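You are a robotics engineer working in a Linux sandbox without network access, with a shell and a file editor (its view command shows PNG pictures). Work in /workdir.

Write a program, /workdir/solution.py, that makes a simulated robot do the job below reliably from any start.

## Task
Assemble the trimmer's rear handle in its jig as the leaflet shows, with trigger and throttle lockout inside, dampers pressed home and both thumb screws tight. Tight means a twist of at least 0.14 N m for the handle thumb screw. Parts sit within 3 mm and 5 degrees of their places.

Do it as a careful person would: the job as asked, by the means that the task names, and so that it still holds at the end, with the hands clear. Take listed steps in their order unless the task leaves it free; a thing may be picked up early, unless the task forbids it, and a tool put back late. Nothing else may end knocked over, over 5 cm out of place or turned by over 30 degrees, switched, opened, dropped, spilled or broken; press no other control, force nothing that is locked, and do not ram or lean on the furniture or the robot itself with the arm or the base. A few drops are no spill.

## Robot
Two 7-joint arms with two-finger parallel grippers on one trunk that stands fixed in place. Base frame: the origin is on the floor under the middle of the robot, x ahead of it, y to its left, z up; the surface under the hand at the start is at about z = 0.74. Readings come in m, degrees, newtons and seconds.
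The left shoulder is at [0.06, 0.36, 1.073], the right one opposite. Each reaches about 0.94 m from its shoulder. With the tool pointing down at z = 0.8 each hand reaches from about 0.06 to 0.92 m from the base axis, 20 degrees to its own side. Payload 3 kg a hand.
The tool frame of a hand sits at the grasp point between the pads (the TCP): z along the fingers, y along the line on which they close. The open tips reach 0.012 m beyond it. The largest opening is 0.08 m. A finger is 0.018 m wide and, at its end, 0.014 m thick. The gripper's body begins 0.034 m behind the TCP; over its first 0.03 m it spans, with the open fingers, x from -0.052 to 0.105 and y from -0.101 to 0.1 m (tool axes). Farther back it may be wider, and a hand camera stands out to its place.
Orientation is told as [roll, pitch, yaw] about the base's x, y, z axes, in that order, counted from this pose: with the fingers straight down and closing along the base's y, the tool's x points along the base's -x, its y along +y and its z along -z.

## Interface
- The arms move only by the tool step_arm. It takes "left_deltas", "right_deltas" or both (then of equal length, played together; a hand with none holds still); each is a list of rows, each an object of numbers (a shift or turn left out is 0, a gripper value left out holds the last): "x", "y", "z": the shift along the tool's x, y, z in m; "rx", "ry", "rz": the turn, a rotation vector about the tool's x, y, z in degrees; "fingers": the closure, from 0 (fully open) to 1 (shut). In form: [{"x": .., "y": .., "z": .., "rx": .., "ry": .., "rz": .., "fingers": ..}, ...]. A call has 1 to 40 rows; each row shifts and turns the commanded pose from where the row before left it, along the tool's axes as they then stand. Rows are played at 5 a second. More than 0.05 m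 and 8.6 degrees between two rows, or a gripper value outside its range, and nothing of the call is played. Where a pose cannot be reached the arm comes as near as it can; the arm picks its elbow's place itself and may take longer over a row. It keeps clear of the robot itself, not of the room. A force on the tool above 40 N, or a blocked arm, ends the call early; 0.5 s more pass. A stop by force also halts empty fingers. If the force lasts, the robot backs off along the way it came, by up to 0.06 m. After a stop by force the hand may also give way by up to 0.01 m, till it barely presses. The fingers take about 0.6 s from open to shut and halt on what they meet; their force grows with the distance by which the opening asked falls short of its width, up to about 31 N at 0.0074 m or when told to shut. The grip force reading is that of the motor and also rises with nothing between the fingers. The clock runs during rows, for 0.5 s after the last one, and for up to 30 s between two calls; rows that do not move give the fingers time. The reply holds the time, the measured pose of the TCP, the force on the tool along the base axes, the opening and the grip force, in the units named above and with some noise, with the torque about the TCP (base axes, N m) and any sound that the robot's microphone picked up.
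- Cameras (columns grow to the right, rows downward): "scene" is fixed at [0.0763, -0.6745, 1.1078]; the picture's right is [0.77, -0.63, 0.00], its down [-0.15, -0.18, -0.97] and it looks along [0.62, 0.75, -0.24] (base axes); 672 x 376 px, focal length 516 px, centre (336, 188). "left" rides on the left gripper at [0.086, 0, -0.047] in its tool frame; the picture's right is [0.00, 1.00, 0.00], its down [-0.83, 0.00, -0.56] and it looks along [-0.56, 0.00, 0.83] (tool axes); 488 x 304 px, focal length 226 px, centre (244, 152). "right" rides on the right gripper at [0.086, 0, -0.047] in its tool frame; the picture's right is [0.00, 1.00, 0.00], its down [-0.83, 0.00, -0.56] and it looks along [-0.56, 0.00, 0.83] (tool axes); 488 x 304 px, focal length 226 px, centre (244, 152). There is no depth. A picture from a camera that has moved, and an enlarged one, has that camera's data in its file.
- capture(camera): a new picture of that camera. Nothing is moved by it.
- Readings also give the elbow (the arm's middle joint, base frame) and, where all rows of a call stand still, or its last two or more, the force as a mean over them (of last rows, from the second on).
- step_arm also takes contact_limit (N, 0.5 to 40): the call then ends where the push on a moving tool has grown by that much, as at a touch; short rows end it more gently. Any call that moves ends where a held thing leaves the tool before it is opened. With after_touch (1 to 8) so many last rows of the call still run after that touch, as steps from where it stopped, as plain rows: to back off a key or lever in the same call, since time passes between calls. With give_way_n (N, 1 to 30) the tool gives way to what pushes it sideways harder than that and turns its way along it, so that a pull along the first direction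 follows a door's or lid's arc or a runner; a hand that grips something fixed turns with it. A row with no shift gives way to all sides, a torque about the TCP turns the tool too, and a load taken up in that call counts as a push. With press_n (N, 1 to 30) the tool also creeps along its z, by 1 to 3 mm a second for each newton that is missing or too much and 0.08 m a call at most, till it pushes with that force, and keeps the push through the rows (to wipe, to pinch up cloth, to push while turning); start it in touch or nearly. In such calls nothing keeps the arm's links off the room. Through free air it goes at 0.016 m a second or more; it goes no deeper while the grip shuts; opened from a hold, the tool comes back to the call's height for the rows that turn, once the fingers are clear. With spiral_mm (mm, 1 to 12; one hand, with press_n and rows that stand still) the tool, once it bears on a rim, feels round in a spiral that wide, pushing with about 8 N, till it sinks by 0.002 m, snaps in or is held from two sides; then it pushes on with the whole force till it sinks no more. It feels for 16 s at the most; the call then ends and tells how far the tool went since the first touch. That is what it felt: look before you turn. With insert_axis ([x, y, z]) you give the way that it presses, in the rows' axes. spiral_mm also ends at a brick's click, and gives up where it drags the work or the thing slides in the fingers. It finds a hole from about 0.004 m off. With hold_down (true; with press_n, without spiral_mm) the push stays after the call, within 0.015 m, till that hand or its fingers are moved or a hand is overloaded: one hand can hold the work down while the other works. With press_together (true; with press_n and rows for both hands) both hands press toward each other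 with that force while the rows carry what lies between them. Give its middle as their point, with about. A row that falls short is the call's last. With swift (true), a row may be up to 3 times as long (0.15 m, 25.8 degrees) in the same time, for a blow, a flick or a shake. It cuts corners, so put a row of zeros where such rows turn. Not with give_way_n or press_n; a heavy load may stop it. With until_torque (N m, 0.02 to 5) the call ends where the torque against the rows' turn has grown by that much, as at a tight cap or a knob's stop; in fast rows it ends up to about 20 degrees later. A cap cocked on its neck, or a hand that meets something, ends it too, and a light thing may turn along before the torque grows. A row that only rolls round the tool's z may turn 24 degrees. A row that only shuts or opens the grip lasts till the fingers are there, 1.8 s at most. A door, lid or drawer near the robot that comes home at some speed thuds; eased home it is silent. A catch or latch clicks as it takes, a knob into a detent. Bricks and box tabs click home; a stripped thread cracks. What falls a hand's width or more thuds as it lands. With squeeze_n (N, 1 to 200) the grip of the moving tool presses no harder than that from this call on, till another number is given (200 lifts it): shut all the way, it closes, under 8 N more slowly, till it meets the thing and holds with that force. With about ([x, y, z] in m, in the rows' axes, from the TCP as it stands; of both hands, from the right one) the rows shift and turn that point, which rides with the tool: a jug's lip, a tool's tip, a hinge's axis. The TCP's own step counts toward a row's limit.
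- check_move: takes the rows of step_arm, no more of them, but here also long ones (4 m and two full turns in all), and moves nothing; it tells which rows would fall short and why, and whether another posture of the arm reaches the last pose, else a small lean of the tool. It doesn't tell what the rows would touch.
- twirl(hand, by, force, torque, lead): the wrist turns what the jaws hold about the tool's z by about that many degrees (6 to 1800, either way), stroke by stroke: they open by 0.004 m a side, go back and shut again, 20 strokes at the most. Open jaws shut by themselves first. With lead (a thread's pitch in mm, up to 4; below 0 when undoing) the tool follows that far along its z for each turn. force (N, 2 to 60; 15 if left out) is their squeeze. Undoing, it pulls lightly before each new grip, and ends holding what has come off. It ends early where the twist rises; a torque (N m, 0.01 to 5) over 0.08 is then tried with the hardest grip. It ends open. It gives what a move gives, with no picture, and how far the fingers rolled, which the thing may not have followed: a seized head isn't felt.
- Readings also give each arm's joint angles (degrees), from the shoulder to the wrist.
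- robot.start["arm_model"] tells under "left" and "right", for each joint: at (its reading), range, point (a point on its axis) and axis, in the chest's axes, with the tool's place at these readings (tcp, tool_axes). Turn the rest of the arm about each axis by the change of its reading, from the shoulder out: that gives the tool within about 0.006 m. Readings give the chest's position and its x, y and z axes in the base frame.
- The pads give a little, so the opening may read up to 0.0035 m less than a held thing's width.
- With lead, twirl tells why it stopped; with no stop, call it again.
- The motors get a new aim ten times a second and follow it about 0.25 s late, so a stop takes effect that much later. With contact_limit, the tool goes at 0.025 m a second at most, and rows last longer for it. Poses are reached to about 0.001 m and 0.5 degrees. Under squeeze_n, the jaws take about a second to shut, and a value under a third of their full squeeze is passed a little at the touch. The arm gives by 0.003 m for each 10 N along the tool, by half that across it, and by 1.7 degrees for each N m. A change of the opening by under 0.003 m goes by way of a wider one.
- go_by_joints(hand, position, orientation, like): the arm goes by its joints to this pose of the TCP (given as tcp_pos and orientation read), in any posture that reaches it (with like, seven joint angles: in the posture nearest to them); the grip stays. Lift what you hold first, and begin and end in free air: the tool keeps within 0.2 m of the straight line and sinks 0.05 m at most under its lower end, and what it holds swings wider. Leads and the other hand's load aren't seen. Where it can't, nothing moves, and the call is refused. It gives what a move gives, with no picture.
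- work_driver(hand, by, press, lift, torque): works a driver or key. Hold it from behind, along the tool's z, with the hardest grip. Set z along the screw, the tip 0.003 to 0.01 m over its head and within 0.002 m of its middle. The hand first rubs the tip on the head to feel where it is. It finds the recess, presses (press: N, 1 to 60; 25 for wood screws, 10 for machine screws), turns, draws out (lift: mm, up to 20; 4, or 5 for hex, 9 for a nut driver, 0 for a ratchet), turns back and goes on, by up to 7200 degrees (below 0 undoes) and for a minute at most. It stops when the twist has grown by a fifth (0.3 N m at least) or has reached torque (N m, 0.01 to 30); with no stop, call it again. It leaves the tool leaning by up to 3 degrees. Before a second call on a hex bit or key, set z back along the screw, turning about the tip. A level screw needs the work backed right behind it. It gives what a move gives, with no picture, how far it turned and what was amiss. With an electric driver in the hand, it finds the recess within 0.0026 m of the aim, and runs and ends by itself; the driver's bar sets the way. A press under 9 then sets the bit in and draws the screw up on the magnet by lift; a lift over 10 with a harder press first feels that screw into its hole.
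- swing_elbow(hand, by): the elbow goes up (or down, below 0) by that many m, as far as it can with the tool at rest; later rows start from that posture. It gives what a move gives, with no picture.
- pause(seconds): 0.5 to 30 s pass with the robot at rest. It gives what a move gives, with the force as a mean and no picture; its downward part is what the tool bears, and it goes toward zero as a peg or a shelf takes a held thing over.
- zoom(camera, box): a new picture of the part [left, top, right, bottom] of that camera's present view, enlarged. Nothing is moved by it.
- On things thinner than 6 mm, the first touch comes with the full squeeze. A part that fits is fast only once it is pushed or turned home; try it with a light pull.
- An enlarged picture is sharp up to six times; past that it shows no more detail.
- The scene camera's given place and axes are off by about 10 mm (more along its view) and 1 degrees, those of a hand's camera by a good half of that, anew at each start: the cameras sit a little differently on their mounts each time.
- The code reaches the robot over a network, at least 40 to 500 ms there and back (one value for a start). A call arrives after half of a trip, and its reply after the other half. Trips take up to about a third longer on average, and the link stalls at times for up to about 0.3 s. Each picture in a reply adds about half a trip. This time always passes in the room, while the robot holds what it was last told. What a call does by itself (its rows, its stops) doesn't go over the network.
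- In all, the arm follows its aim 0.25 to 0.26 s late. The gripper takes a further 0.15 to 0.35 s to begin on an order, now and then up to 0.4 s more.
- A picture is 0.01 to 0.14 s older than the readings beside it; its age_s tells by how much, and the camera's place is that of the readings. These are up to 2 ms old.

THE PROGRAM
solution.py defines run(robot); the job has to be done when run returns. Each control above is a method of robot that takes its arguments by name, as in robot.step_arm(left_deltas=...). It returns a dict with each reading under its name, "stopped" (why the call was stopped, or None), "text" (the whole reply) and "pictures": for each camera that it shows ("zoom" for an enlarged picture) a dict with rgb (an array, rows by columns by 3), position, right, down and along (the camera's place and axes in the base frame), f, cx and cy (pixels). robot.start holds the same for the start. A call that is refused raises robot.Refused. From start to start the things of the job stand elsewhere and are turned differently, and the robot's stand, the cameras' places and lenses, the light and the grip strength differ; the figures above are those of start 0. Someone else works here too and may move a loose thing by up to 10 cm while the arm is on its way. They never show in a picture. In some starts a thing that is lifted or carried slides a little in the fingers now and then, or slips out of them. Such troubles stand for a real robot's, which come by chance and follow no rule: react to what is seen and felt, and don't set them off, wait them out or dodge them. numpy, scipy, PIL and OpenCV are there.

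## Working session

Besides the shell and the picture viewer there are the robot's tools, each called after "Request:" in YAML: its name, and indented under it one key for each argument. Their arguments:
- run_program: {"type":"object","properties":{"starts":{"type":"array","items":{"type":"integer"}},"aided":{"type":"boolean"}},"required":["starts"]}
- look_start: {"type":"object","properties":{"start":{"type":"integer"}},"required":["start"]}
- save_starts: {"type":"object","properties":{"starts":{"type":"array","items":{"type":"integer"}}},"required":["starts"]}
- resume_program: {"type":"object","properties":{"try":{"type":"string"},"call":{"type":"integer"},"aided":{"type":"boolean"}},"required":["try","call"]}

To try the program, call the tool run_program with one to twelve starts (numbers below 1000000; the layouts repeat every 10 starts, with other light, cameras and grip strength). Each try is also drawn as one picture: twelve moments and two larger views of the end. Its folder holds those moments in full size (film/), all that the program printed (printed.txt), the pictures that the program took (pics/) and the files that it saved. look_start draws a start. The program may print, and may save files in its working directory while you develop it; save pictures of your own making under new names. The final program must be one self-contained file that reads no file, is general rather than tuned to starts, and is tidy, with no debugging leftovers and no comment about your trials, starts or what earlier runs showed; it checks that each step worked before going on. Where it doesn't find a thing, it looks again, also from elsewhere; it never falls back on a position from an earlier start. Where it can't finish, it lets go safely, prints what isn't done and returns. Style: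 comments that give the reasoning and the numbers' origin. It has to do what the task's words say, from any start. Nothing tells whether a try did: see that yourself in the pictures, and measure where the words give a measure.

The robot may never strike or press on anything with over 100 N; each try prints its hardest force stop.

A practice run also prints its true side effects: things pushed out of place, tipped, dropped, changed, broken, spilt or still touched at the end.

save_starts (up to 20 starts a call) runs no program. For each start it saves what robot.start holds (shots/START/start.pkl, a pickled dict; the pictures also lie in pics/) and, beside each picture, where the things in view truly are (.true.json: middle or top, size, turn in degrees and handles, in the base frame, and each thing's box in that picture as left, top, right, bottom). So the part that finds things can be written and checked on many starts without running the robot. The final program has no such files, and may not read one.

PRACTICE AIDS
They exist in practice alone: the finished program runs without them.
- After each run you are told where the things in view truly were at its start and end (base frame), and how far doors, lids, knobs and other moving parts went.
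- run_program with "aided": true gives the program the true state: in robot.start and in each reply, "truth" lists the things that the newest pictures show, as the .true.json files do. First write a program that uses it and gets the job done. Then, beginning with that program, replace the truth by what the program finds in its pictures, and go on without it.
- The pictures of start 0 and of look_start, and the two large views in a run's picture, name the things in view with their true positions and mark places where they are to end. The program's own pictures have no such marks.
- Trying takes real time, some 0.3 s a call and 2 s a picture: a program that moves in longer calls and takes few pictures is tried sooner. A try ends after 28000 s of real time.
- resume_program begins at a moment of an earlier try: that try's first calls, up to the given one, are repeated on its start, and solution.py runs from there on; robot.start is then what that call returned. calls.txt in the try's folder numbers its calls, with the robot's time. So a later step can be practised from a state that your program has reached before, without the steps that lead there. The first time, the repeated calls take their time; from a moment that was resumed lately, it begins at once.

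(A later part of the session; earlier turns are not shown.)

Request:
run_program:
  starts: [42,31,34,30]
  aided: true

```text
start 42: the program ran to its end; ended at 843 s after 438 calls; force stops 0; side effects: none; picture: runs/033_start42/film.png
truly, at the start (base frame, m): upper handle shell middle [0.886, 0.07, 0.747], turned -78.0 degrees; throttle trigger middle [0.727, 0.025, 0.749], turned 168.0 degrees; throttle lockout lever middle [0.681, 0.173, 0.749], turned 131.0 degrees; return spring middle [0.621, -0.096, 0.749], turned 80.0 degrees; stop switch middle [0.716, -0.394, 0.749], turned -2.0 degrees; throttle cable guide middle [0.643, -0.286, 0.749], turned -61.0 degrees; vibration damper middle [0.614, -0.239, 0.749], turned 57.0 degrees; vibration damper middle [0.763, -0.367, 0.749], turned -168.0 degrees; handle thumb screw middle [0.695, -0.138, 0.757], turned 35.0 degrees; handle thumb screw middle [0.939, -0.282, 0.757], turned 42.0 degrees; line eyelet middle [0.715, -0.61, 0.75], turned -90.0 degrees; lower handle shell middle [0.819, -0.199, 0.763], turned -90.0 degrees; screw block middle [0.9, -0.45, 0.753], turned -90.0 degrees; line eyelet middle [0.715, -0.685, 0.75], turned -84.0 degrees
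truly, at the end (base frame, m): upper handle shell middle [0.819, -0.2, 0.773], turned -90.0 degrees; throttle trigger middle [0.727, 0.025, 0.749], turned 168.0 degrees; throttle lockout lever middle [0.681, 0.173, 0.749], turned 131.0 degrees; return spring middle [0.849, -0.205, 0.765], turned -88.0 degrees; stop switch middle [0.716, -0.394, 0.749], turned -2.0 degrees; throttle cable guide middle [0.643, -0.286, 0.749], turned -61.0 degrees; vibration damper middle [0.614, -0.239, 0.749], turned 57.0 degrees; vibration damper middle [0.763, -0.367, 0.749], turned -168.0 degrees; handle thumb screw middle [0.786, -0.109, 0.777], turned 156.0 degrees; handle thumb screw middle [0.801, -0.27, 0.777], turned -60.0 degrees; line eyelet middle [0.715, -0.61, 0.75], turned -90.0 degrees; line eyelet middle [0.715, -0.685, 0.75], turned -84.0 degrees; feed spring middle [0.72, -0.79, 0.747], turned -90.0 degrees; line head housing middle [0.845, -0.68, 0.761], turned -80.0 degrees; scrap tray middle [0.86, 0.66, 0.754], turned -90.0 degrees; cracked pulley middle [0.845, 0.495, 0.756], turned -90.0 degrees
pitch 36 [(849, -204, 765, -89.0, 0), (799, -269, 815, -33.0, 0)]
1.5 0 True 1 gaps [2.7] end [ 1.7 -0.2  2.7] [0.0, 0.6, -0.2] [(849, -204, 765, -89.0, 0), (802, -269, 786, -33.0, 1)]
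0 -1.5 True 1 gaps [3.8] end [ 1.  -1.   3.8] [-0.5, -0.5, 0.0] [(849, -204, 765, -89.0, 0), (801, -270, 787, -33.0, 1)]
-2 2 True 17 gaps [14.2, 14.0, 11.5, 10.7, 10.5] end [-0.5  2.7  2.5] [-0.4, -2.5, 0.5] [(848, -203, 765, -90.0, 0), (800, -267, 785, -33.0, 2)]
0 0 True 9 gaps [13.9, 13.8, 12.6, 11.4, 10.0] end [-2.   0.4  4. ] [-0.3, -0.4, 0.4] [(848, -204, 765, -90.0, 0), (798, -269, 787, -33.0, 2)]
pitch 0 [(848, -205, 765, -89.0, 0), (787, -109, 816, -174.0, 0)]
1.5 0 False 60 gaps [14.1, 14.1, 13.9, 13.9, 14.2] end [ 2.5  5.1 14. ] [-0.1, -0.8, 2.8] [(848, -204, 765, -89.0, 0), (788, -103, 797, -172.0, 6)]
0 -1.5 True 5 gaps [14.0, 13.2, 12.3, 11.8, 9.9] end [ 1.4 -1.7  3.1] [-1.4, 3.5, 0.9] [(848, -205, 765, -89.0, 0), (787, -110, 786, -172.0, 7)]
-2 2 True 44 gaps [13.9, 13.9, 11.3, 10.7, 10.3] end [-5.   1.7  4.5] [1.7, 0.0, -0.4] [(847, -204, 765, -89.0, 0), (783, -107, 788, -172.0, 6)]
0 0 True 44 gaps [14.1, 14.0, 12.1, 11.6, 10.4] end [-4.2 -1.2  2.6] [-0.4, -0.4, 0.3] [(848, -206, 765, -89.0, 0), (784, -110, 786, -172.0, 5)]
The handle is assembled and both thumb screws are tight.

start 31: the program ran to its end; ended at 805 s after 368 calls; force stops 0; side effects: none; picture: runs/033_start31/film.png
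truly, at the start (base frame, m): upper handle shell middle [0.943, 0.315, 0.747], turned -163.0 degrees; throttle trigger middle [0.684, 0.379, 0.749], turned 6.0 degrees; throttle lockout lever middle [0.657, 0.228, 0.749], turned 73.0 degrees; return spring middle [0.641, -0.15, 0.749], turned 121.0 degrees; stop switch middle [0.738, -0.27, 0.749], turned 87.0 degrees; throttle cable guide middle [0.884, -0.131, 0.749], turned -173.0 degrees; vibration damper middle [0.662, 0.107, 0.749], turned -43.0 degrees; vibration damper middle [0.587, -0.138, 0.749], turned -5.0 degrees; handle thumb screw middle [0.805, -0.152, 0.757], turned 81.0 degrees; handle thumb screw middle [0.786, -0.357, 0.757], turned -124.0 degrees; lower handle shell middle [0.769, 0.001, 0.763], turned -90.0 degrees
truly, at the end (base frame, m): upper handle shell middle [0.769, 0.002, 0.773], turned -90.0 degrees; throttle trigger middle [0.684, 0.379, 0.749], turned 6.0 degrees; throttle lockout lever middle [0.657, 0.228, 0.749], turned 73.0 degrees; stop switch middle [0.738, -0.27, 0.749], turned 87.0 degrees; throttle cable guide middle [0.884, -0.131, 0.749], turned -173.0 degrees; vibration damper middle [0.662, 0.107, 0.749], turned -43.0 degrees; vibration damper middle [0.587, -0.138, 0.749], turned -5.0 degrees; handle thumb screw middle [0.751, -0.069, 0.777], turned 47.0 degrees; handle thumb screw middle [0.735, 0.092, 0.777], turned -25.0 degrees; feed spring middle [0.67, -0.59, 0.747], turned -90.0 degrees; line eyelet middle [0.665, -0.485, 0.75], turned -84.0 degrees; line eyelet middle [0.665, -0.41, 0.75], turned -90.0 degrees; cracked pulley middle [0.795, 0.695, 0.756], turned -90.0 degrees; line head housing middle [0.795, -0.48, 0.761], turned -80.0 degrees; scrap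 tray middle [0.81, 0.86, 0.754], turned -90.0 degrees; friction plate middle [0.905, 0.695, 0.747], turned -90.0 degrees
Trying again: the fingers met something over the upper shell.
Trying again: the upper shell isn't where it was.
pitch 6 [(798, -5, 765, -90.0, 0), (752, -72, 815, 81.0, 0)]
1.5 0 True 6 gaps [14.0, 13.9, 11.6, 10.8, 9.8] end [2.3 0.2 4.3] [-0.3, 0.5, -0.7] [(798, -4, 765, -90.0, 0), (753, -70, 787, 80.0, 2)]
0 -1.5 True 10 gaps [13.9, 13.9, 11.9, 10.5, 9.9] end [-2.1 -1.6  2.9] [2.5, 3.3, 0.4] [(797, -5, 765, -90.0, 0), (749, -72, 786, 80.0, 2)]
-2 2 True 13 gaps [13.9, 13.8, 13.1, 11.4, 10.1] end [-2.3  0.2  3.4] [-0.8, -0.1, 1.3] [(797, -5, 765, -90.0, 0), (749, -70, 786, 80.0, 1)]
0 0 True 4 gaps [13.4, 12.7, 11.2, 10.1] end [ 0.5 -0.8  2.7] [-0.4, -0.9, -0.5] [(798, -5, 765, -90.0, 0), (751, -71, 786, 80.0, 1)]
pitch 12 [(798, -4, 765, -90.0, 0), (737, 91, 817, 4.0, 1)]
1.5 0 True 11 gaps [13.2, 13.2, 11.9, 10.9, 9.9] end [-0.4 -1.   3.2] [0.2, 2.0, 1.0] [(798, -4, 765, -90.0, 0), (735, 90, 787, 4.0, 3)]
0 -1.5 True 9 gaps [13.2, 13.3, 11.6, 10.7, 9.7] end [-1.4 -0.7  2.6] [-0.3, 0.5, 0.1] [(798, -4, 765, -90.0, 0), (734, 90, 786, 4.0, 2)]
-2 2 True 14 gaps [13.4, 13.3, 11.3, 10.7, 9.6] end [-0.6  0.5  2.6] [-0.8, 0.0, 0.0] [(798, -4, 765, -90.0, 0), (735, 91, 787, 4.0, 3)]
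0 0 True 4 gaps [13.2, 12.2, 10.7, 10.3] end [ 0.5 -0.5  2.3] [-0.2, 0.8, 0.2] [(798, -5, 765, -90.0, 0), (736, 90, 786, 4.0, 3)]
The handle is assembled and both thumb screws are tight.

start 34: the program ran to its end; ended at 852 s after 362 calls; force stops 0; side effects: none; picture: runs/033_start34/film.png
truly, at the start (base frame, m): upper handle shell middle [0.839, 0.283, 0.747], turned -169.0 degrees; throttle trigger middle [0.653, 0.173, 0.749], turned -119.0 degrees; throttle lockout lever middle [0.796, 0.14, 0.749], turned -27.0 degrees; return spring middle [0.723, 0.144, 0.749], turned -117.0 degrees; stop switch middle [0.698, -0.256, 0.749], turned 88.0 degrees; throttle cable guide middle [0.654, -0.165, 0.749], turned 50.0 degrees; vibration damper middle [0.659, -0.385, 0.749], turned -53.0 degrees; vibration damper middle [0.619, -0.381, 0.749], turned -60.0 degrees; handle thumb screw middle [0.788, -0.251, 0.757], turned 168.0 degrees; handle thumb screw middle [0.798, -0.435, 0.757], turned -45.0 degrees; line eyelet middle [0.665, -0.46, 0.75], turned -90.0 degrees
truly, at the end (base frame, m): upper handle shell middle [0.769, -0.05, 0.773], turned -91.0 degrees; throttle trigger middle [0.653, 0.173, 0.749], turned -119.0 degrees; throttle lockout lever middle [0.796, 0.14, 0.749], turned -27.0 degrees; return spring middle [0.799, -0.055, 0.765], turned -90.0 degrees; stop switch middle [0.698, -0.256, 0.749], turned 88.0 degrees; throttle cable guide middle [0.654, -0.165, 0.749], turned 50.0 degrees; vibration damper middle [0.659, -0.385, 0.749], turned -53.0 degrees; vibration damper middle [0.619, -0.381, 0.749], turned -60.0 degrees; handle thumb screw middle [0.751, -0.12, 0.777], turned 155.0 degrees; handle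 thumb screw middle [0.736, 0.041, 0.777], turned -58.0 degrees; feed spring middle [0.67, -0.64, 0.747], turned -90.0 degrees; line eyelet middle [0.665, -0.535, 0.75], turned -84.0 degrees; line eyelet middle [0.665, -0.46, 0.75], turned -90.0 degrees; cracked pulley middle [0.795, 0.645, 0.756], turned -90.0 degrees; line head housing middle [0.795, -0.53, 0.761], turned -80.0 degrees; scrap tray middle [0.81, 0.81, 0.754], turned -90.0 degrees
pitch -1 [(798, -54, 765, -91.0, 0), (750, -121, 817, -177.0, 1)]
1.5 0 True 11 gaps [14.0, 14.0, 12.4, 10.8, 9.9] end [ 0.2 -2.1  4.1] [-0.7, -0.7, -0.1] [(798, -54, 765, -90.0, 0), (751, -121, 787, -177.0, 0)]
0 -1.5 True 1 gaps [4.1] end [-0.1  0.2  2.9] [-0.3, 0.2, -0.3] [(798, -54, 765, -90.0, 0), (751, -119, 786, -177.0, 0)]
-2 2 True 7 gaps [14.2, 14.0, 13.1, 11.2, 10.4] end [-1.4  2.5  4.3] [0.1, -1.0, -0.1] [(798, -53, 765, -91.0, 0), (749, -117, 787, -177.0, 0)]
0 0 True 10 gaps [14.2, 13.9, 11.5, 11.5, 10.2] end [-3.2 -0.7  2.7] [0.0, 0.9, -0.3] [(797, -54, 765, -91.0, 0), (748, -120, 786, -177.0, 1)]
Trying again: the thumb screw isn't where it was.
pitch -40 [(797, -54, 765, -90.0, 0), (736, 42, 816, -21.0, 1)]
1.5 0 True 1 gaps [3.9] end [2.1 0.5 3.9] [-0.6, 0.5, -0.5] [(798, -54, 765, -90.0, 0), (737, 42, 788, -21.0, 1)]
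0 -1.5 True 9 gaps [12.9, 12.9, 11.3, 10.6, 9.9] end [-1.6 -0.1  3.4] [0.2, 0.5, 0.4] [(797, -54, 765, -90.0, 0), (734, 41, 787, -21.0, 1)]
-2 2 True 6 gaps [12.8, 12.5, 12.7, 12.5, 10.1] end [-1.1  2.3  5. ] [2.3, -2.8, 1.4] [(798, -53, 765, -90.0, 0), (734, 43, 789, -21.0, 1)]
0 0 True 3 gaps [13.1, 11.5, 10.5] end [ 0.3 -0.6  2.7] [-0.6, -0.2, 0.2] [(798, -54, 765, -90.0, 0), (736, 41, 787, -21.0, 1)]
The handle is assembled and both thumb screws are tight.

start 30: the program ran to its end; ended at 762 s after 302 calls; force stops 0; side effects: none; picture: runs/033_start30/film.png
truly, at the start (base frame, m): upper handle shell middle [0.823, 0.277, 0.747], turned 61.0 degrees; throttle trigger middle [0.604, 0.191, 0.749], turned 40.0 degrees; throttle lockout lever middle [0.582, 0.339, 0.749], turned 49.0 degrees; return spring middle [0.758, -0.198, 0.749], turned 31.0 degrees; stop switch middle [0.83, -0.155, 0.749], turned -46.0 degrees; throttle cable guide middle [0.629, -0.225, 0.749], turned -140.0 degrees; vibration damper middle [0.671, -0.248, 0.749], turned 23.0 degrees; vibration damper middle [0.722, -0.23, 0.749], turned 90.0 degrees; handle thumb screw middle [0.899, -0.304, 0.757], turned -135.0 degrees; handle thumb screw middle [0.893, -0.139, 0.757], turned 56.0 degrees; line eyelet middle [0.665, -0.41, 0.75], turned -90.0 degrees; line eyelet middle [0.665, -0.485, 0.75], turned -84.0 degrees; lower handle shell middle [0.769, 0.001, 0.763], turned -90.0 degrees; screw block middle [0.85, -0.25, 0.753], turned -90.0 degrees; line head housing middle [0.795, -0.48, 0.761], turned -80.0 degrees; feed spring middle [0.67, -0.59, 0.747], turned -90.0 degrees
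truly, at the end (base frame, m): upper handle shell middle [0.769, 0.0, 0.773], turned -90.0 degrees; throttle trigger middle [0.604, 0.191, 0.749], turned 40.0 degrees; throttle lockout lever middle [0.582, 0.339, 0.749], turned 49.0 degrees; return spring middle [0.798, -0.005, 0.765], turned -92.0 degrees; stop switch middle [0.83, -0.155, 0.749], turned -46.0 degrees; throttle cable guide middle [0.629, -0.225, 0.749], turned -140.0 degrees; vibration damper middle [0.671, -0.248, 0.749], turned 23.0 degrees; vibration damper middle [0.722, -0.23, 0.749], turned 90.0 degrees; handle thumb screw middle [0.736, 0.091, 0.777], turned -154.0 degrees; handle thumb screw middle [0.751, -0.07, 0.777], turned 27.0 degrees; feed spring middle [0.67, -0.59, 0.747], turned -90.0 degrees; line eyelet middle [0.665, -0.485, 0.75], turned -84.0 degrees; line eyelet middle [0.665, -0.41, 0.75], turned -90.0 degrees; cracked pulley middle [0.795, 0.695, 0.756], turned -90.0 degrees; line head housing middle [0.795, -0.48, 0.761], turned -80.0 degrees; scrap tray middle [0.81, 0.86, 0.754], turned -90.0 degrees
pitch 30 [(797, -4, 765, -91.0, 0), (750, -69, 814, 57.0, 0)]
1.5 0 True 5 gaps [13.8, 13.0, 11.1, 10.7, 9.7] end [ 2.3 -0.1  2.3] [0.2, 0.1, 0.6] [(798, -4, 765, -91.0, 0), (752, -71, 786, 57.0, 0)]
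0 -1.5 True 9 gaps [13.8, 13.8, 12.0, 11.2, 10.1] end [-1.8 -0.2  3.6] [0.9, 0.6, -0.3] [(798, -4, 765, -91.0, 0), (748, -71, 787, 57.0, 0)]
-2 2 True 6 gaps [13.9, 13.7, 12.0, 11.1, 9.7] end [-0.3  3.2  3.1] [0.2, 0.6, 0.2] [(797, -3, 765, -91.0, 0), (749, -67, 786, 57.0, 0)]
0 0 True 10 gaps [13.9, 13.8, 11.3, 10.6, 9.3] end [-1.5 -0.1  2.8] [0.3, -0.8, 0.5] [(797, -5, 765, -91.0, 0), (748, -71, 786, 57.0, 0)]
pitch 24 [(797, -4, 765, -92.0, 0), (734, 90, 815, -121.0, 0)]
1.5 0 True 1 gaps [3.2] end [0.5 0.8 3.2] [-0.3, 0.2, 1.0] [(797, -4, 765, -92.0, 0), (735, 91, 786, -120.0, 0)]
0 -1.5 True 13 gaps [13.8, 13.7, 11.2, 10.9, 10.3] end [-1.  -1.4  7.9] [-0.6, 1.6, -0.4] [(797, -5, 765, -92.0, 0), (734, 90, 791, -121.0, 3)]
-2 2 True 7 gaps [13.7, 13.7, 11.4, 11.3, 10.1] end [-1.3  2.4  7.5] [0.7, -2.3, -0.5] [(797, -3, 765, -92.0, 0), (734, 93, 791, -121.0, 3)]
0 0 True 7 gaps [13.6, 13.5, 11.0, 10.6, 9.0] end [0.6 1.7 7.7] [0.8, -0.5, 0.4] [(797, -4, 765, -93.0, 0), (736, 92, 791, -121.0, 3)]
The handle is assembled and both thumb screws are tight.
```

```bash
cd /workdir; ls; ls dev; wc -l src/*; cat dev/build.sh; free -m; ls runs | tail -30
```

```text
__pycache__
dev
pics
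runs
shots
solution.py
src
src_013
src_017
src_027
src_028
start0
tab.py
ba.py
ba2.py
base.py
build.sh
cal.py
cal7.npy
calls.py
d.sh
drop.py
e1.py
e10.py
e11.py
e12.py
e13.py
e14.py
e15.py
e16.py
e17.py
e2.py
e20.py
e21.py
e22.py
e23.py
e24.py
e3.py
e4.py
e5.py
e6.py
e7.py
e8.py
e9.py
edit.py
geo.py
lib.py
lifts.py
meta_tmp.pkl
mk_drop.sh
n.sh
o1.py
o2.py
o3.py
o4.py
o5.py
py
rec.py
remeta.py
rs.py
s2.py
s3.py
s4.py
s5.py
s6.py
shape.py
sheet.py
show.py
slips.py
t1.py
t10.py
t11.py
t12.py
t13.py
t14.py
t15.py
t16.py
t17.py
t18.py
t19.py
t2.py
t20.py
t21.py
t22.py
t23.py
t24.py
t25.py
t26.py
t3.py
t30.py
t31.py
t32.py
t33.py
t34.py
t35.py
t36.py
t37.py
t38.py
t39.py
t4.py
t40.py
t41.py
t42.py
t43.py
t44.py
t45.py
t46.py
t47.py
t48.py
t49.py
t5.py
t50.py
t51.py
t52.py
t53.py
t54.py
t55.py
t56.py
t57.py
t6.py
t7.py
t8.py
t9.py
truth.py
x_spiral.py
yawgrip.py
   192 src/a_geometry.py
   128 src/b_parts.py
   435 src/c_vision.py
   252 src/d_arm.py
   212 src/e_plan.py
   387 src/f_bench.py
   516 src/g_job.py
  2122 total
#!/bin/sh
cd /workdir; cat src/[a-z]_*.py > solution.py
for f in "$@"; do cat dev/$f.py >> solution.py; done
python3 -m py_compile solution.py && wc -l solution.py
               total        used        free      shared  buff/cache   available
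Mem:            3984         344        3594          13         269        3639
Swap:              0           0           0
027_start25
027_start26
027_start27
027_start28
027_start29
028_start30
028_start31
028_start32
028_start33
028_start34
028_start35
028_start36
028_start37
028_start38
028_start39
028_start40
028_start41
029_start42
029_start43
030_start42
031_start42
031_start43
032_start30
032_start31
032_start34
032_start42
033_start30
033_start31
033_start34
033_start42
```

```bash
cd /workdir; cat src/g_job.py
```

```text
# ---------------------------------------------------------------- the job

HOVER = 60.0  # from this far over a grip the camera sees the part clear of the open fingers
TRIES = 20  # transfers for one step


class Hold:
    """A part in the fingers: its pose in the tool's frame, and a picture of it there."""

    def __init__(self, arm, part, width, pose, view, upright):
        self.arm, self.part, self.width, self.pose, self.view = arm, part, width, pose, view
        self.origin, self.upright = view.tool @ pose, upright

    def tool_for(self, goal):
        return goal @ inv(self.pose)

    def check(self):
        """Looks whether the part has slid in the fingers, and if so where to. Returns whether it has."""
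        kind, view = self.part.kind, View(self.arm, self.view.boxes)
        shift, same, best = slide(kind, self.view, view, self.pose)
        pose, share = refine(kind, [view], view.tool @ self.pose, 4, (2, 0.5, 2, 2, 6, 2), view.tool)
        note('  hold', shift, same, best, 'fit', as_six(inv(view.tool) @ pose @ inv(self.pose)), share, self.arm.opening)
        if same > 0.2 and (np.linalg.norm(shift) < 0.4 or best - same < 0.08):
            return False
        note('  SLID')
        if kind is SPRING:  # it has no outline to fit, but if it has slid straight down the shift tells how far
            place = view.tool @ self.pose
            down = np.diff(view.project(carry(place, [(0, 0, 9), (0, 0, 8)])), axis=0)[0] / view.scale(view.tool[:3, 3])
            sunk = shift @ down / (down @ down)
            pose, share = raised(place, -sunk), best - np.linalg.norm(shift - sunk * down) / 2
            note('  sunk', sunk, share)
        if share < 0.25:
            self.upright = False
            raise Trouble(f"the {kind.name} isn't seen as it was in the fingers")
        self.pose, self.view = inv(view.tool) @ pose, view
        return True


class Job:
    def __init__(self, robot):
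        self.link = Link(robot)
        self.arms = [Arm(self.link, "right"), Arm(self.link, "left")]
        self.bench, self.hold = Bench(self.arms), None
        self.shaken = False  # whether something has fallen since the parts in the jig were last checked

    # -------- choosing how to move a part

    def habits(self, part, tools):
        """Further costs of tool poses at the part. A grip that has failed counts as bad, and of equal ones
        that which a hand is already over comes first."""
        costs = np.array([np.abs(arm.twist(tools) - arm.twist(arm.pose)) / 400
                          + 0.6 * (np.linalg.norm(tools[:, :3] - raised(arm.pose, -HOVER)[:3], axis=(1, 2)) > 20)
                          for arm in self.arms])
        for failed in part.failed:
            costs += 6 * (np.linalg.norm((tools - part.pose @ failed)[:, :3] * (20, 20, 20, 1), axis=(1, 2)) < 10)
        return costs

    def plan(self, part, seat):
        """The part's next transfer, and whether it ends at the seat."""
        heights = self.bench.heights(part)
        # At the seat the fingers stay over the lower shell's wall.
        walled = Heights(heights.grid).stamp(LOWER_SHELL.solid, self.bench.jig)
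        planners = [self.plan_upright] * part.upright + [self.plan_toppled, functools.partial(self.plan_toppled, twisted=True)]
        for planner in planners:
            transfer, direct = planner(part, seat, heights, walled)
            if np.isfinite(transfer.cost):
                note('plan', part.kind.name, transfer.arm.side, 'direct' if direct else f'via {transfer.goal[:2, 3].round()} lean {lean_of(transfer.goal):.0f}', 'cost', transfer.cost, 'pitch', pitch_of(part.pose @ transfer.grip), pitch_of(transfer.goal @ (transfer.grip if transfer.held is None else inv(transfer.held))), 'yaw', yaw_of(transfer.grip), 'grip', transfer.grip[:3, 3], transfer.width)
                return transfer, direct
        part.lost, part.refusals = True, part.refusals + 1  # it may have been misjudged
        raise (Trouble if part.refusals < 3 else Missing)(f"there is no way to take the {part.kind.name}")

    def plan_upright(self, part, seat, heights, walled):
        """Straight to the seat where one grip serves at both ends, else to a free spot from which one does."""
        kind, arms, grips = part.kind, self.arms, upright_grips(part.kind)
        taking = grips.costs_at(part.pose, heights, arms) + self.habits(part, part.pose @ grips.tools)
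        seating = grips.costs_at(seat, walled, arms, 0.5)
        best, direct = best_transfer(grips, arms, taking, seat, seating, kind.any_yaw), True
        detour = 5.0 if kind is not SCREW else 15.0  # a screw stands badly on its tip
        if best.cost > detour + 3:
            for rest in self.bench.rests(part, heights)[::12 if kind.any_yaw else 1]:
                there = grips.costs_at(rest, heights, arms)
                away = best_transfer(grips, arms, taking, rest, there, kind.any_yaw)
                cost = detour + away.cost + best_transfer(grips, arms, there, seat, seating, kind.any_yaw).cost
                if cost < best.cost - 0.2:
                    best, direct = away._replace(cost=cost), False
        return best, direct

    def plan_toppled(self, part, seat, heights, walled, twisted=False):
        """A part that lies or leans is taken with the tool tipped one way, and left on the bare table with
        it tipped the other way. A screw whose lean is sure goes straight to its hole if it can."""
        kind, grips = part.kind, toppled_grips(part.kind, part.pose, twisted)
        if not grips:
            return NO_WAY, False
        picks, helds, widths, costs = grips
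        taking = grip_costs(picks, widths, heights, self.arms) + self.habits(part, picks) + costs

        def cheapest(costs, goals_for, room, least):
            found = NO_WAY
            for arm, own in zip(self.arms, costs):
                for k in own.argsort()[:40]:
                    if own[k] < found.cost:
                        goals = goals_for(k)
                        total = own[k] + grip_costs(goals @ inv(helds[k]), np.full(len(goals), widths[k]), room, [arm], least)[0]
                        total += np.arange(len(goals)) / 100  # the better spots come first
                        if total.min() < found.cost - 0.2:
                            found = Transfer(total.min(), arm, inv(part.pose) @ picks[k], widths[k], goals[total.argmin()], helds[k])
            return found

        leaving, tools = righting(kind, picks, helds)
        bar = (taking + leaving).min() + 12 * part.misses - 25  # dragging is for when grips are very poor, or have missed
        if bar > (costs + leaving).min():
            transfer = self.plan_drag(part, heights, picks, widths, costs + leaving)
            if transfer.cost < bar:
                return transfer, False
        if kind is SCREW and not twisted and round(lean_of(part.pose), 4) in (0, *SCREW_RESTS):
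            seats = np.array([seat @ frame(yaw=yaw) for yaw in range(0, 360, 15)])
            tilt = np.degrees(np.arccos(-helds[:, 2, 2].clip(-1, 1)))  # the tool's lean at the seat
            transfer = cheapest(taking + np.where(tilt < 50, tilt / 20, np.inf), lambda _: seats, walled, 1)
            if np.isfinite(transfer.cost):
                return transfer, True
        spots = self.bench.rests(part, heights)

        def goals_for(k):
            tipped = tools[k] @ helds[k]
            return np.array(spots) @ frame(*kind.solid.middle[:2] - carry(tipped, kind.solid.middle)[:2]) @ tipped

        return cheapest(taking + leaving, goals_for, heights, PLAYS[0]) if spots else NO_WAY, False

    def plan_drag(self, part, heights, picks, widths, costs):
        """Where the fingers don't fit round a part, their tips can still press on it and drag it to where
        they do. This is a transfer of no width, which costs what the best of these grips will cost there."""
        best, points = NO_WAY, part.points
        tools, pressing = presses(points[points[:, 2] > points[:, 2].max() - 0.7].mean(0))
        pressing = pressing + grip_costs(tools, np.zeros(len(tools)), Heights(), self.arms)
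        core = (points + part.middle) / 2  # its rim may scrape along a wall
        for heading in range(0, 360, 20):
            free = np.ones(len(tools), bool)
            for length in range(0, 25, 3):
                shift = frame(*length * frame(yaw=heading)[:3, 0])
                free[free] = heights.clears(raised(shift @ tools[free], 0.4), 0)
                if not free.any() or (heights.at(carry(shift, core)) > core[:, 2]).any():
                    break
                if length and length % 6 == 0:
                    again = sum(np.linalg.norm(carry(shift, part.middle) - tried) < 8 for tried in part.drags)
                    there = (grip_costs(shift @ picks, widths, heights, self.arms) + costs).min()
                    total = np.where(free, pressing, np.inf) + there + length / 6 + 8 * again
                    a, k = np.unravel_index(total.argmin(), total.shape)
                    if total[a, k] < best.cost:
                        best = Transfer(total[a, k], self.arms[a], inv(part.pose) @ tools[k], 0, shift @ part.pose)
        return best

    # -------- taking a part

    @staticmethod
    def confirm(part, pose, fits):
        if not fits:
            part.lost, part.done = True, False
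            raise Trouble(f"the {part.kind.name} isn't where it was")
        part.pose = pose

    def measure(self, part, views, reach, least):
        """Fits an upright part's place and yaw to close views. The spring is seen better from above."""
        if part.kind is not SPRING:
            pose, share = refine(part.kind, views, part.pose, reach, (5, 5, 0.2, 0.01, 0.01, 0.01 if part.kind.round else 10),
                                 heights=self.bench.heights(part))
            note('  measured', part.kind.name, len(views), as_six(pose), 'change', pose[:3, 3] - part.pose[:3, 3], share)
            self.confirm(part, pose, share > least)

    def measure_spring(self, part):
        """Looks straight down the spring's bore, from two sides, to see which way its legs point."""
        arm = self.bench.arms_by_distance(part.middle)[0]
        views = self.bench.look_round(arm, carry(part.pose, (0, 0, SPRING_TOP)), 8, ((150, 34), (90, 34)))
        pose, plain = spring_from_above(views, part.pose)
        note('  spring', as_six(pose), plain)
        self.confirm(part, pose, plain > 0.3)

    def approach(self, part, seat):
        """Goes over the part and looks, until the plan holds for where the part really is. One that has
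        toppled has only just been looked at from all sides."""
        if part.kind is SPRING and part.upright:
            self.measure_spring(part)
        view = None
        for _ in range(6):
            transfer, direct = self.plan(part, seat)
            arm, over = transfer.arm, raised(part.pose @ transfer.grip, HOVER)
            shift, angle = arm.miss(over)
            if view and view.arm is arm and np.linalg.norm(shift) < 15 and angle < 15:
                return transfer, direct, view
            self.bench.use(arm)
            arm.travel(over, opening=80)
            if not part.upright or not transfer.width:
                return transfer, direct, None
            view = arm.look(part.points, 12)
            self.measure(part, [view], 6, 0.35)
        raise Trouble(f"the {part.kind.name} can't be approached")

    def drag(self, part, transfer):
        """A push of 3 N makes the pads' rubber take the part along, and moves nothing else."""
        arm, touch = transfer.arm, part.pose @ transfer.grip
        part.drags.append(carry(transfer.goal, part.kind.solid.middle))
        part.lost, part.misses, self.shaken = True, 0, True
        arm.move(raised(touch, 12), opening=0)
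        arm.align(raised(touch, 12), 1.0, (0, 0, 12), 4)
        if arm.lower(raised(touch, -4), 2):
            arm.press(3)
            arm.press(3, arm.rows([transfer.goal @ inv(part.pose) @ arm.pose], 1.5), contact_limit=10)
        arm.move(raised(arm.pose, 30))

    @staticmethod
    def holds(kind, transfer):
        """Whether the fingers have halted at the part's width. One that had toppled may have turned between them."""
        if transfer.held is None:
            return -4.5 < transfer.arm.opening - transfer.width < 3
        x, y, z = carry(transfer.held, outline(kind)).T
        return transfer.arm.opening > min(np.ptp(y[(np.abs(x) < 9.5) & (z < 12)]) / 2, 10)

    def take(self, part, transfer, view):
        """Grips the part, and sees how it sits in the fingers."""
        arm, kind, upright = transfer.arm, part.kind, transfer.held is None
        pick = part.pose @ transfer.grip
        part.failed.append(transfer.grip)
        part.misses += 1
        above = raised(pick, max(part.points[:, 2].max() + 19 - pick[2, 3], 5))
        arm.move(above, opening=self.bench.heights(part).widest(pick, transfer.width))
        arm.align(above, 1.0, (0, 0, 12), 4)
        part.lost = not upright  # if this fails, it may well have been nudged
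        if arm.lower(pick, 4) and arm.miss(pick)[0][2] < -1.5:
            raise Trouble(f"the fingers met something over the {kind.name}")
        if upright:
            self.measure(part, [view, arm.look(part.points)], 2, 0.1)
        arm.align(part.pose @ transfer.grip, 0.8, (0, 0, 12), 4)
        arm.set_opening(0)
        arm.play([{"z": 0.0}])
        note('  shut', arm.opening, arm.read('grasp_force'), arm.read('ft_force'))
        if not self.holds(kind, transfer):
            part.lost = True
            raise Trouble(f"the fingers closed to {arm.opening:.0f} mm on the {kind.name}")
        view, held = arm.look(part.points), transfer.held
        if upright and kind is SPRING:  # the fingers have only centred it
            held = inv(view.tool) @ part.pose
            held[1, 3] = 0
        elif upright:
            pose, share = refine(kind, [view], part.pose, 3, (1, 2, 0.1, 0.5, 0.5, 0.01 if kind.round else 4), heights=self.bench.heights(part))
            note('  in hand', as_six(inv(transfer.grip @ inv(view.tool) @ pose)), share)
            held = inv(view.tool) @ pose
        arm.held_width, part.seat, part.done, part.lost = arm.opening, None, False, False
        part.misses, part.drags = 0, []
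        if upright:  # else the grip has only worked once the part stands
            part.failed = []
        self.hold = Hold(arm, part, transfer.width, held, view, upright)

    # -------- leaving a part

    def bring(self, goal, height):
        """Lifts the held part clear and carries it to that height over the goal."""
        hold = self.hold
        hold.arm.move(raised(hold.arm.pose, 24), step=6)
        hold.arm.travel(raised(hold.tool_for(goal), height + 15), carry(hold.pose, hold.part.kind.points))

    def release(self, arm, opening):
        """Takes the push off (the arm gives 0.3 mm for each newton), opens a little and rises."""
        push = arm.read("ft_force")[2]
        if push > 3:
            arm.play(arm.rows([raised(arm.pose, 0.3 * (push - 1))]))
        arm.held_width = self.hold = None
        arm.set_opening(max(opening, arm.opening + 3.4))  # a change under 3 mm would go by way of a wider one
        across = arm.pose[:3, 1]
        arm.move(frame(*20 * ((0, 0, 1) - across[2] * across)) @ arm.pose, step=10)  # along the pads, if they slant
        arm.move(raised(arm.pose, HOVER - 20), opening=80)

    def let_go(self, goal):
        arm, part = self.hold.arm, self.hold.part
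        part.pose, part.upright = goal, lean_of(goal) < 1
        self.release(arm, self.bench.heights(part).widest(arm.pose, self.hold.width))

    def set_down(self, rest):
        """Leaves the held part on the table, by touch. Unless it was taken upright, it is left from
        higher up, and it has yet to be seen how it then lies."""
        hold, arm = self.hold, self.hold.arm
        self.bring(rest, 15)
        if hold.upright:
            hold.check()
        goal, (over, under) = hold.tool_for(rest), (8, 6) if hold.upright else (20, 1.5)
        arm.move(raised(goal, over))
        arm.align(raised(goal, over), 1.5, tries=3)
        arm.lower(raised(goal, -under), 3)
        self.let_go(rest)
        hold.part.lost = not hold.upright

    def hover(self, seat):
        """Brings the held part squarely over its seat, allowing for any slide in the fingers."""
        hold, arm = self.hold, self.hold.arm
        for _ in range(3):
            over = raised(hold.tool_for(seat), hold.part.kind.entry + 3)
            arm.move(over)
            arm.align(over, 0.45, hold.pose[:3, 3], 8)
            if not hold.check():
                break
        note('  aligned', carry(over, hold.pose[:3, 3]) - carry(arm.pose, hold.pose[:3, 3]), arm.miss(over)[1])

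    def gap(self, seat):
        """How far the held part is over its seat."""
        return -self.hold.arm.miss(self.hold.tool_for(seat))[0][2]

    def press_in(self, seat, spiral):
        """Lowers the held part onto its pin or into its pocket, feeling for it if it doesn't go in."""
        arm, kind = self.hold.arm, self.hold.part.kind
        arm.lower(raised(self.hold.tool_for(seat), -2), 5)
        if kind is DAMPER and 1.5 < self.gap(seat) < kind.entry - 4:  # on its pin, and not yet over the catch
            arm.press(12)
        if self.gap(seat) > 2:
            arm.press(12, spiral_mm=spiral)
        note('  gap', self.gap(seat), arm.miss(self.hold.tool_for(seat))[0])
        return self.gap(seat) < 3 or "snap" in self.link.heard

    def slip_in(self, seat, spiral):
        """Lowers a screw into its hole, to 3 mm over its nut. The thread catches at the first touch, and if the
        screw is still held then, that jerks the handle and turns the spring. The robot's own spiral would push
        on to the nut, so the hole is felt for in single steps: 0.9 mm apart, on turns that are as far apart."""
        arm, goal = self.hold.arm, self.hold.tool_for(seat)
        level = np.inf
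        for radius in np.sqrt(np.arange(0, (0.75 * spiral) ** 2, 0.9 ** 2 / np.pi)):
            if radius:
                arm.press(3, arm.rows([frame(*radius * frame(yaw=360 * radius / 0.9)[:2, 0], self.gap(seat)) @ goal]))
            if self.gap(seat) < level - 0.7:
                arm.lower(raised(arm.pose, 3 - self.gap(seat)) if radius else raised(goal, 3), 3)
                level = self.gap(seat)
                note('  gap', level, radius, arm.miss(goal)[0])
            if level < 8:
                return True
        return False

    def insert(self, seat):
        """Brings the held part to its seat and leaves it there. Each new try feels further round."""
        arm, kind = self.hold.arm, self.hold.part.kind
        self.bring(seat, kind.entry + 3)
        self.hold.check()
        self.link.heard = ""
        for spiral in (3, 4, 6):
            self.hover(seat)
            if (self.slip_in if kind is SCREW else self.press_in)(seat, spiral):
                self.let_go(seat)
                return
            arm.move(raised(arm.pose, kind.entry + 3 - self.gap(seat)), step=6)
        raise Trouble(f"the {kind.name} doesn't go in")

    def sits(self, part, views):
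        """Whether the part is seen in its seat, well within the 3 mm and 5 degrees allowed. Views from
        above tell place and yaw; one aslant also tells the height."""
        kind, seat = part.kind, self.bench.jig @ part.seat
        if kind is SPRING:
            self.measure_spring(part)
        else:
            spread = (3, 3, 3 if len(views) > 1 else 0.01, 0.01, 0.01, 0.01 if kind.round else 6)
            pose, share = refine(kind, views, eased(part.pose, kind.solid.middle, 180), 4, spread,
                                 heights=self.bench.heights(part))
            note('  share', share)
            self.confirm(part, pose, share > 0.35)
        shift = part.middle - carry(seat, kind.solid.middle)
        angle = 0 if kind.any_yaw else wrap(yaw_of(part.pose) - yaw_of(seat))
        note('  sits', kind.name, shift, angle, 'time', self.link.reply['time_s'])
        return np.linalg.norm(shift[:2]) < 2.5 and shift[2] < 3.5 and abs(angle) < 3.5

    def grip_in_place(self, part):
        """The arm and the upright tool pose for the highest grip on a part in the jig."""
        grips = upright_grips(part.kind)
        costs = grips.costs_at(part.pose, self.bench.heights(part), self.arms, 0.5)
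        costs[:, (np.abs(grips.tools[:, 2, 0]) > 0.01) | (grips.tools[:, 2, 3] < part.kind.tips[-1] + 11)] = np.inf
        a, g = np.unravel_index(costs.argmin(), costs.shape)
        self.bench.use(self.arms[a])
        return self.arms[a], part.pose @ grips.tools[g]

    def feel_top(self, part, force=4):
        """Presses on the part with the shut fingertips; returns how much lower than thought it is."""
        arm, touch = self.grip_in_place(part)
        touch[2, 3] = part.points[:, 2].max() + 12
        return arm.feel(touch, force)

    def tighten(self, screw):
        """Turns the screw in until the twist has risen. 0.2 N m leaves room over the 0.14 asked for the
        wrist's noise. The thread takes six turns of 1 mm, so the knob must then be felt that much lower."""
        arm, pick = self.grip_in_place(screw)
        arm.travel(raised(pick, 20), opening=32)
        arm.align(raised(pick, 20), 0.5)
        arm.lower(pick, 4)
        for _ in range(6):
            reply = self.link.call("twirl", hand=arm.side, by=1800, force=15, torque=0.2, lead=1.0)
            note('  twirl', arm.miss(pick)[0], reply['stopped'], reply.get('fingers rolled'), reply.get('heard'), arm.opening)
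            if reply["stopped"]:
                break
        self.release(arm, 32)
        if "torque asked" not in (reply["stopped"] or "") or not 3.5 < self.feel_top(screw) < 9:
            screw.lost = bool(reply["stopped"])  # one that has only spun is put in again
            return False
        screw.pose = raised(screw.pose, -6)
        return True

    # -------- the steps

    def inspect(self, arm, views=(), first=None):
        """Looks down on the open jig, and takes up again the step of any part that has left its seat."""
        above = self.bench.look_at_jig(arm)
        self.shaken = False
        for part in self.bench.known:
            if part.seat is not None:
                part.done = self.sits(part, [*views, above] if part is first else [above])

    def finish(self, arm, part, seat, views):
        """For a part at its seat: what is left of its step, and whether the step has worked."""
        part.seat = seat
        if part.kind is SCREW:
            return self.tighten(part)
        if part.kind is UPPER_SHELL:
            sits = self.sits(part, views + self.bench.look_round(arm, part.middle, part.kind.solid.radius, [(165, 34)]))
            if sits:  # it may have drawn the lower shell along
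                self.bench.jig = frame(*part.pose[:2, 3], self.bench.jig[2, 3], yaw_of(part.pose))
            return sits
        self.inspect(arm, views, part)
        if part.done and part.kind is DAMPER and "snap" not in self.link.heard:
            part.pose, part.done = self.bench.jig @ seat, False
            return self.feel_top(part, 25) > -1 or "snap" in self.link.heard
        return part.done

    def attempt(self, kind, seat):
        """One transfer toward that step. A part that is astray comes before another of its kind."""
        bench, place = self.bench, self.bench.jig @ seat
        part = min((part for part in bench.parts if part.kind is kind and not part.done), key=lambda part: (
            not part.lost, part.upright and part.pose[2, 3] < bench.table + 1, np.linalg.norm(part.middle - place[:3, 3])))
        arm = bench.arms_by_distance(place[:3, 3])[0]
        if part.lost:
            part.seat = None
            bench.search(part)
            for other, own in STEPS:  # it may have fallen right into a seat
                shift = carry(inv(bench.jig @ own), part.pose[:3, 3])
                if other is kind and part.upright and np.linalg.norm(shift) < 4:
                    self.link.heard = ""
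                    part.done = self.finish(arm, part, own, bench.look_round(arm, part.middle, kind.solid.radius, [(140, 0)]))
                    return
        if kind is UPPER_SHELL and self.shaken and part.pose[2, 3] < bench.table + 1:
            self.inspect(arm)
            return
        transfer, direct, view = self.approach(part, place)
        if not transfer.width:
            self.drag(part, transfer)
            return
        self.take(part, transfer, view)
        if direct:
            self.insert(transfer.goal)
            part.done = self.finish(transfer.arm, part, seat, [transfer.arm.look(part.points)])
        else:
            self.set_down(transfer.goal)

    def recover(self):
        """After trouble: puts what is still held back where it came from, and lifts the hands clear."""
        hold = self.hold
        if hold and hold.arm.held_width:
            self.set_down(hold.origin)
        elif hold:  # the arm stops some 50 mm beyond the place where a part slipped out
            pose = hold.arm.pose @ hold.pose
            back = hold.origin[:2, 3] - pose[:2, 3]
            hold.part.pose, hold.part.lost = frame(*back * 50 / max(50, np.linalg.norm(back))) @ pose, True
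            self.hold, self.shaken = None, True
        for arm in self.arms:
            if arm.pose[2, 3] < CRUISE - 5:
                if arm.read("grasp_force") > 5:
                    arm.set_opening(arm.opening + 7)
                arm.move(raised(arm.pose, CRUISE - arm.pose[2, 3]), step=15)

    def open_steps(self):
        return [k for k, (_, seat) in enumerate(STEPS) if not any(part.done and part.seat is seat for part in self.bench.parts)]

    def assemble(self):
        """Works at the first step that is open, until none is."""
        tries = collections.Counter()
        while self.open_steps():
            step = self.open_steps()[0] if self.bench.others is not None else "survey"
            if tries[step] == (4 if step == "survey" else TRIES):
                raise Missing(f"{tries[step]} tries have failed")
            tries[step] += 1
            try:
                self.recover()
                if step == "survey":
                    self.bench.survey(25 * (tries[step] - 1))
                else:
                    self.attempt(*STEPS[step])
            except Trouble as trouble:
                print(f"Trying again: {trouble}.")
                note('TROUBLE', trouble)

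    def retire(self):
        """Leaves nothing in the fingers, and both hands clear of the work."""
        for action in [self.recover] * 2 + [self.lay_down] + [arm.park for arm in self.arms]:
            try:
                action()
            except Trouble as trouble:
                print(f"While clearing away: {trouble}.")

    def lay_down(self):
        """The last resort for a part that is still held: down until it touches, and let go there."""
        if self.hold:
            arm = self.hold.arm
            arm.lower(raised(arm.pose, TABLE - arm.pose[2, 3]), 3)
            self.release(arm, self.hold.width + 8)


def run(robot):
    job = Job(robot)
    try:
        job.assemble()
        print("The handle is assembled and both thumb screws are tight.")
    except Missing as reason:
        print(f"Stopped: {reason}. Not done: {', '.join(STEPS[k][0].name for k in job.open_steps())}.")
    finally:
        job.retire()
```

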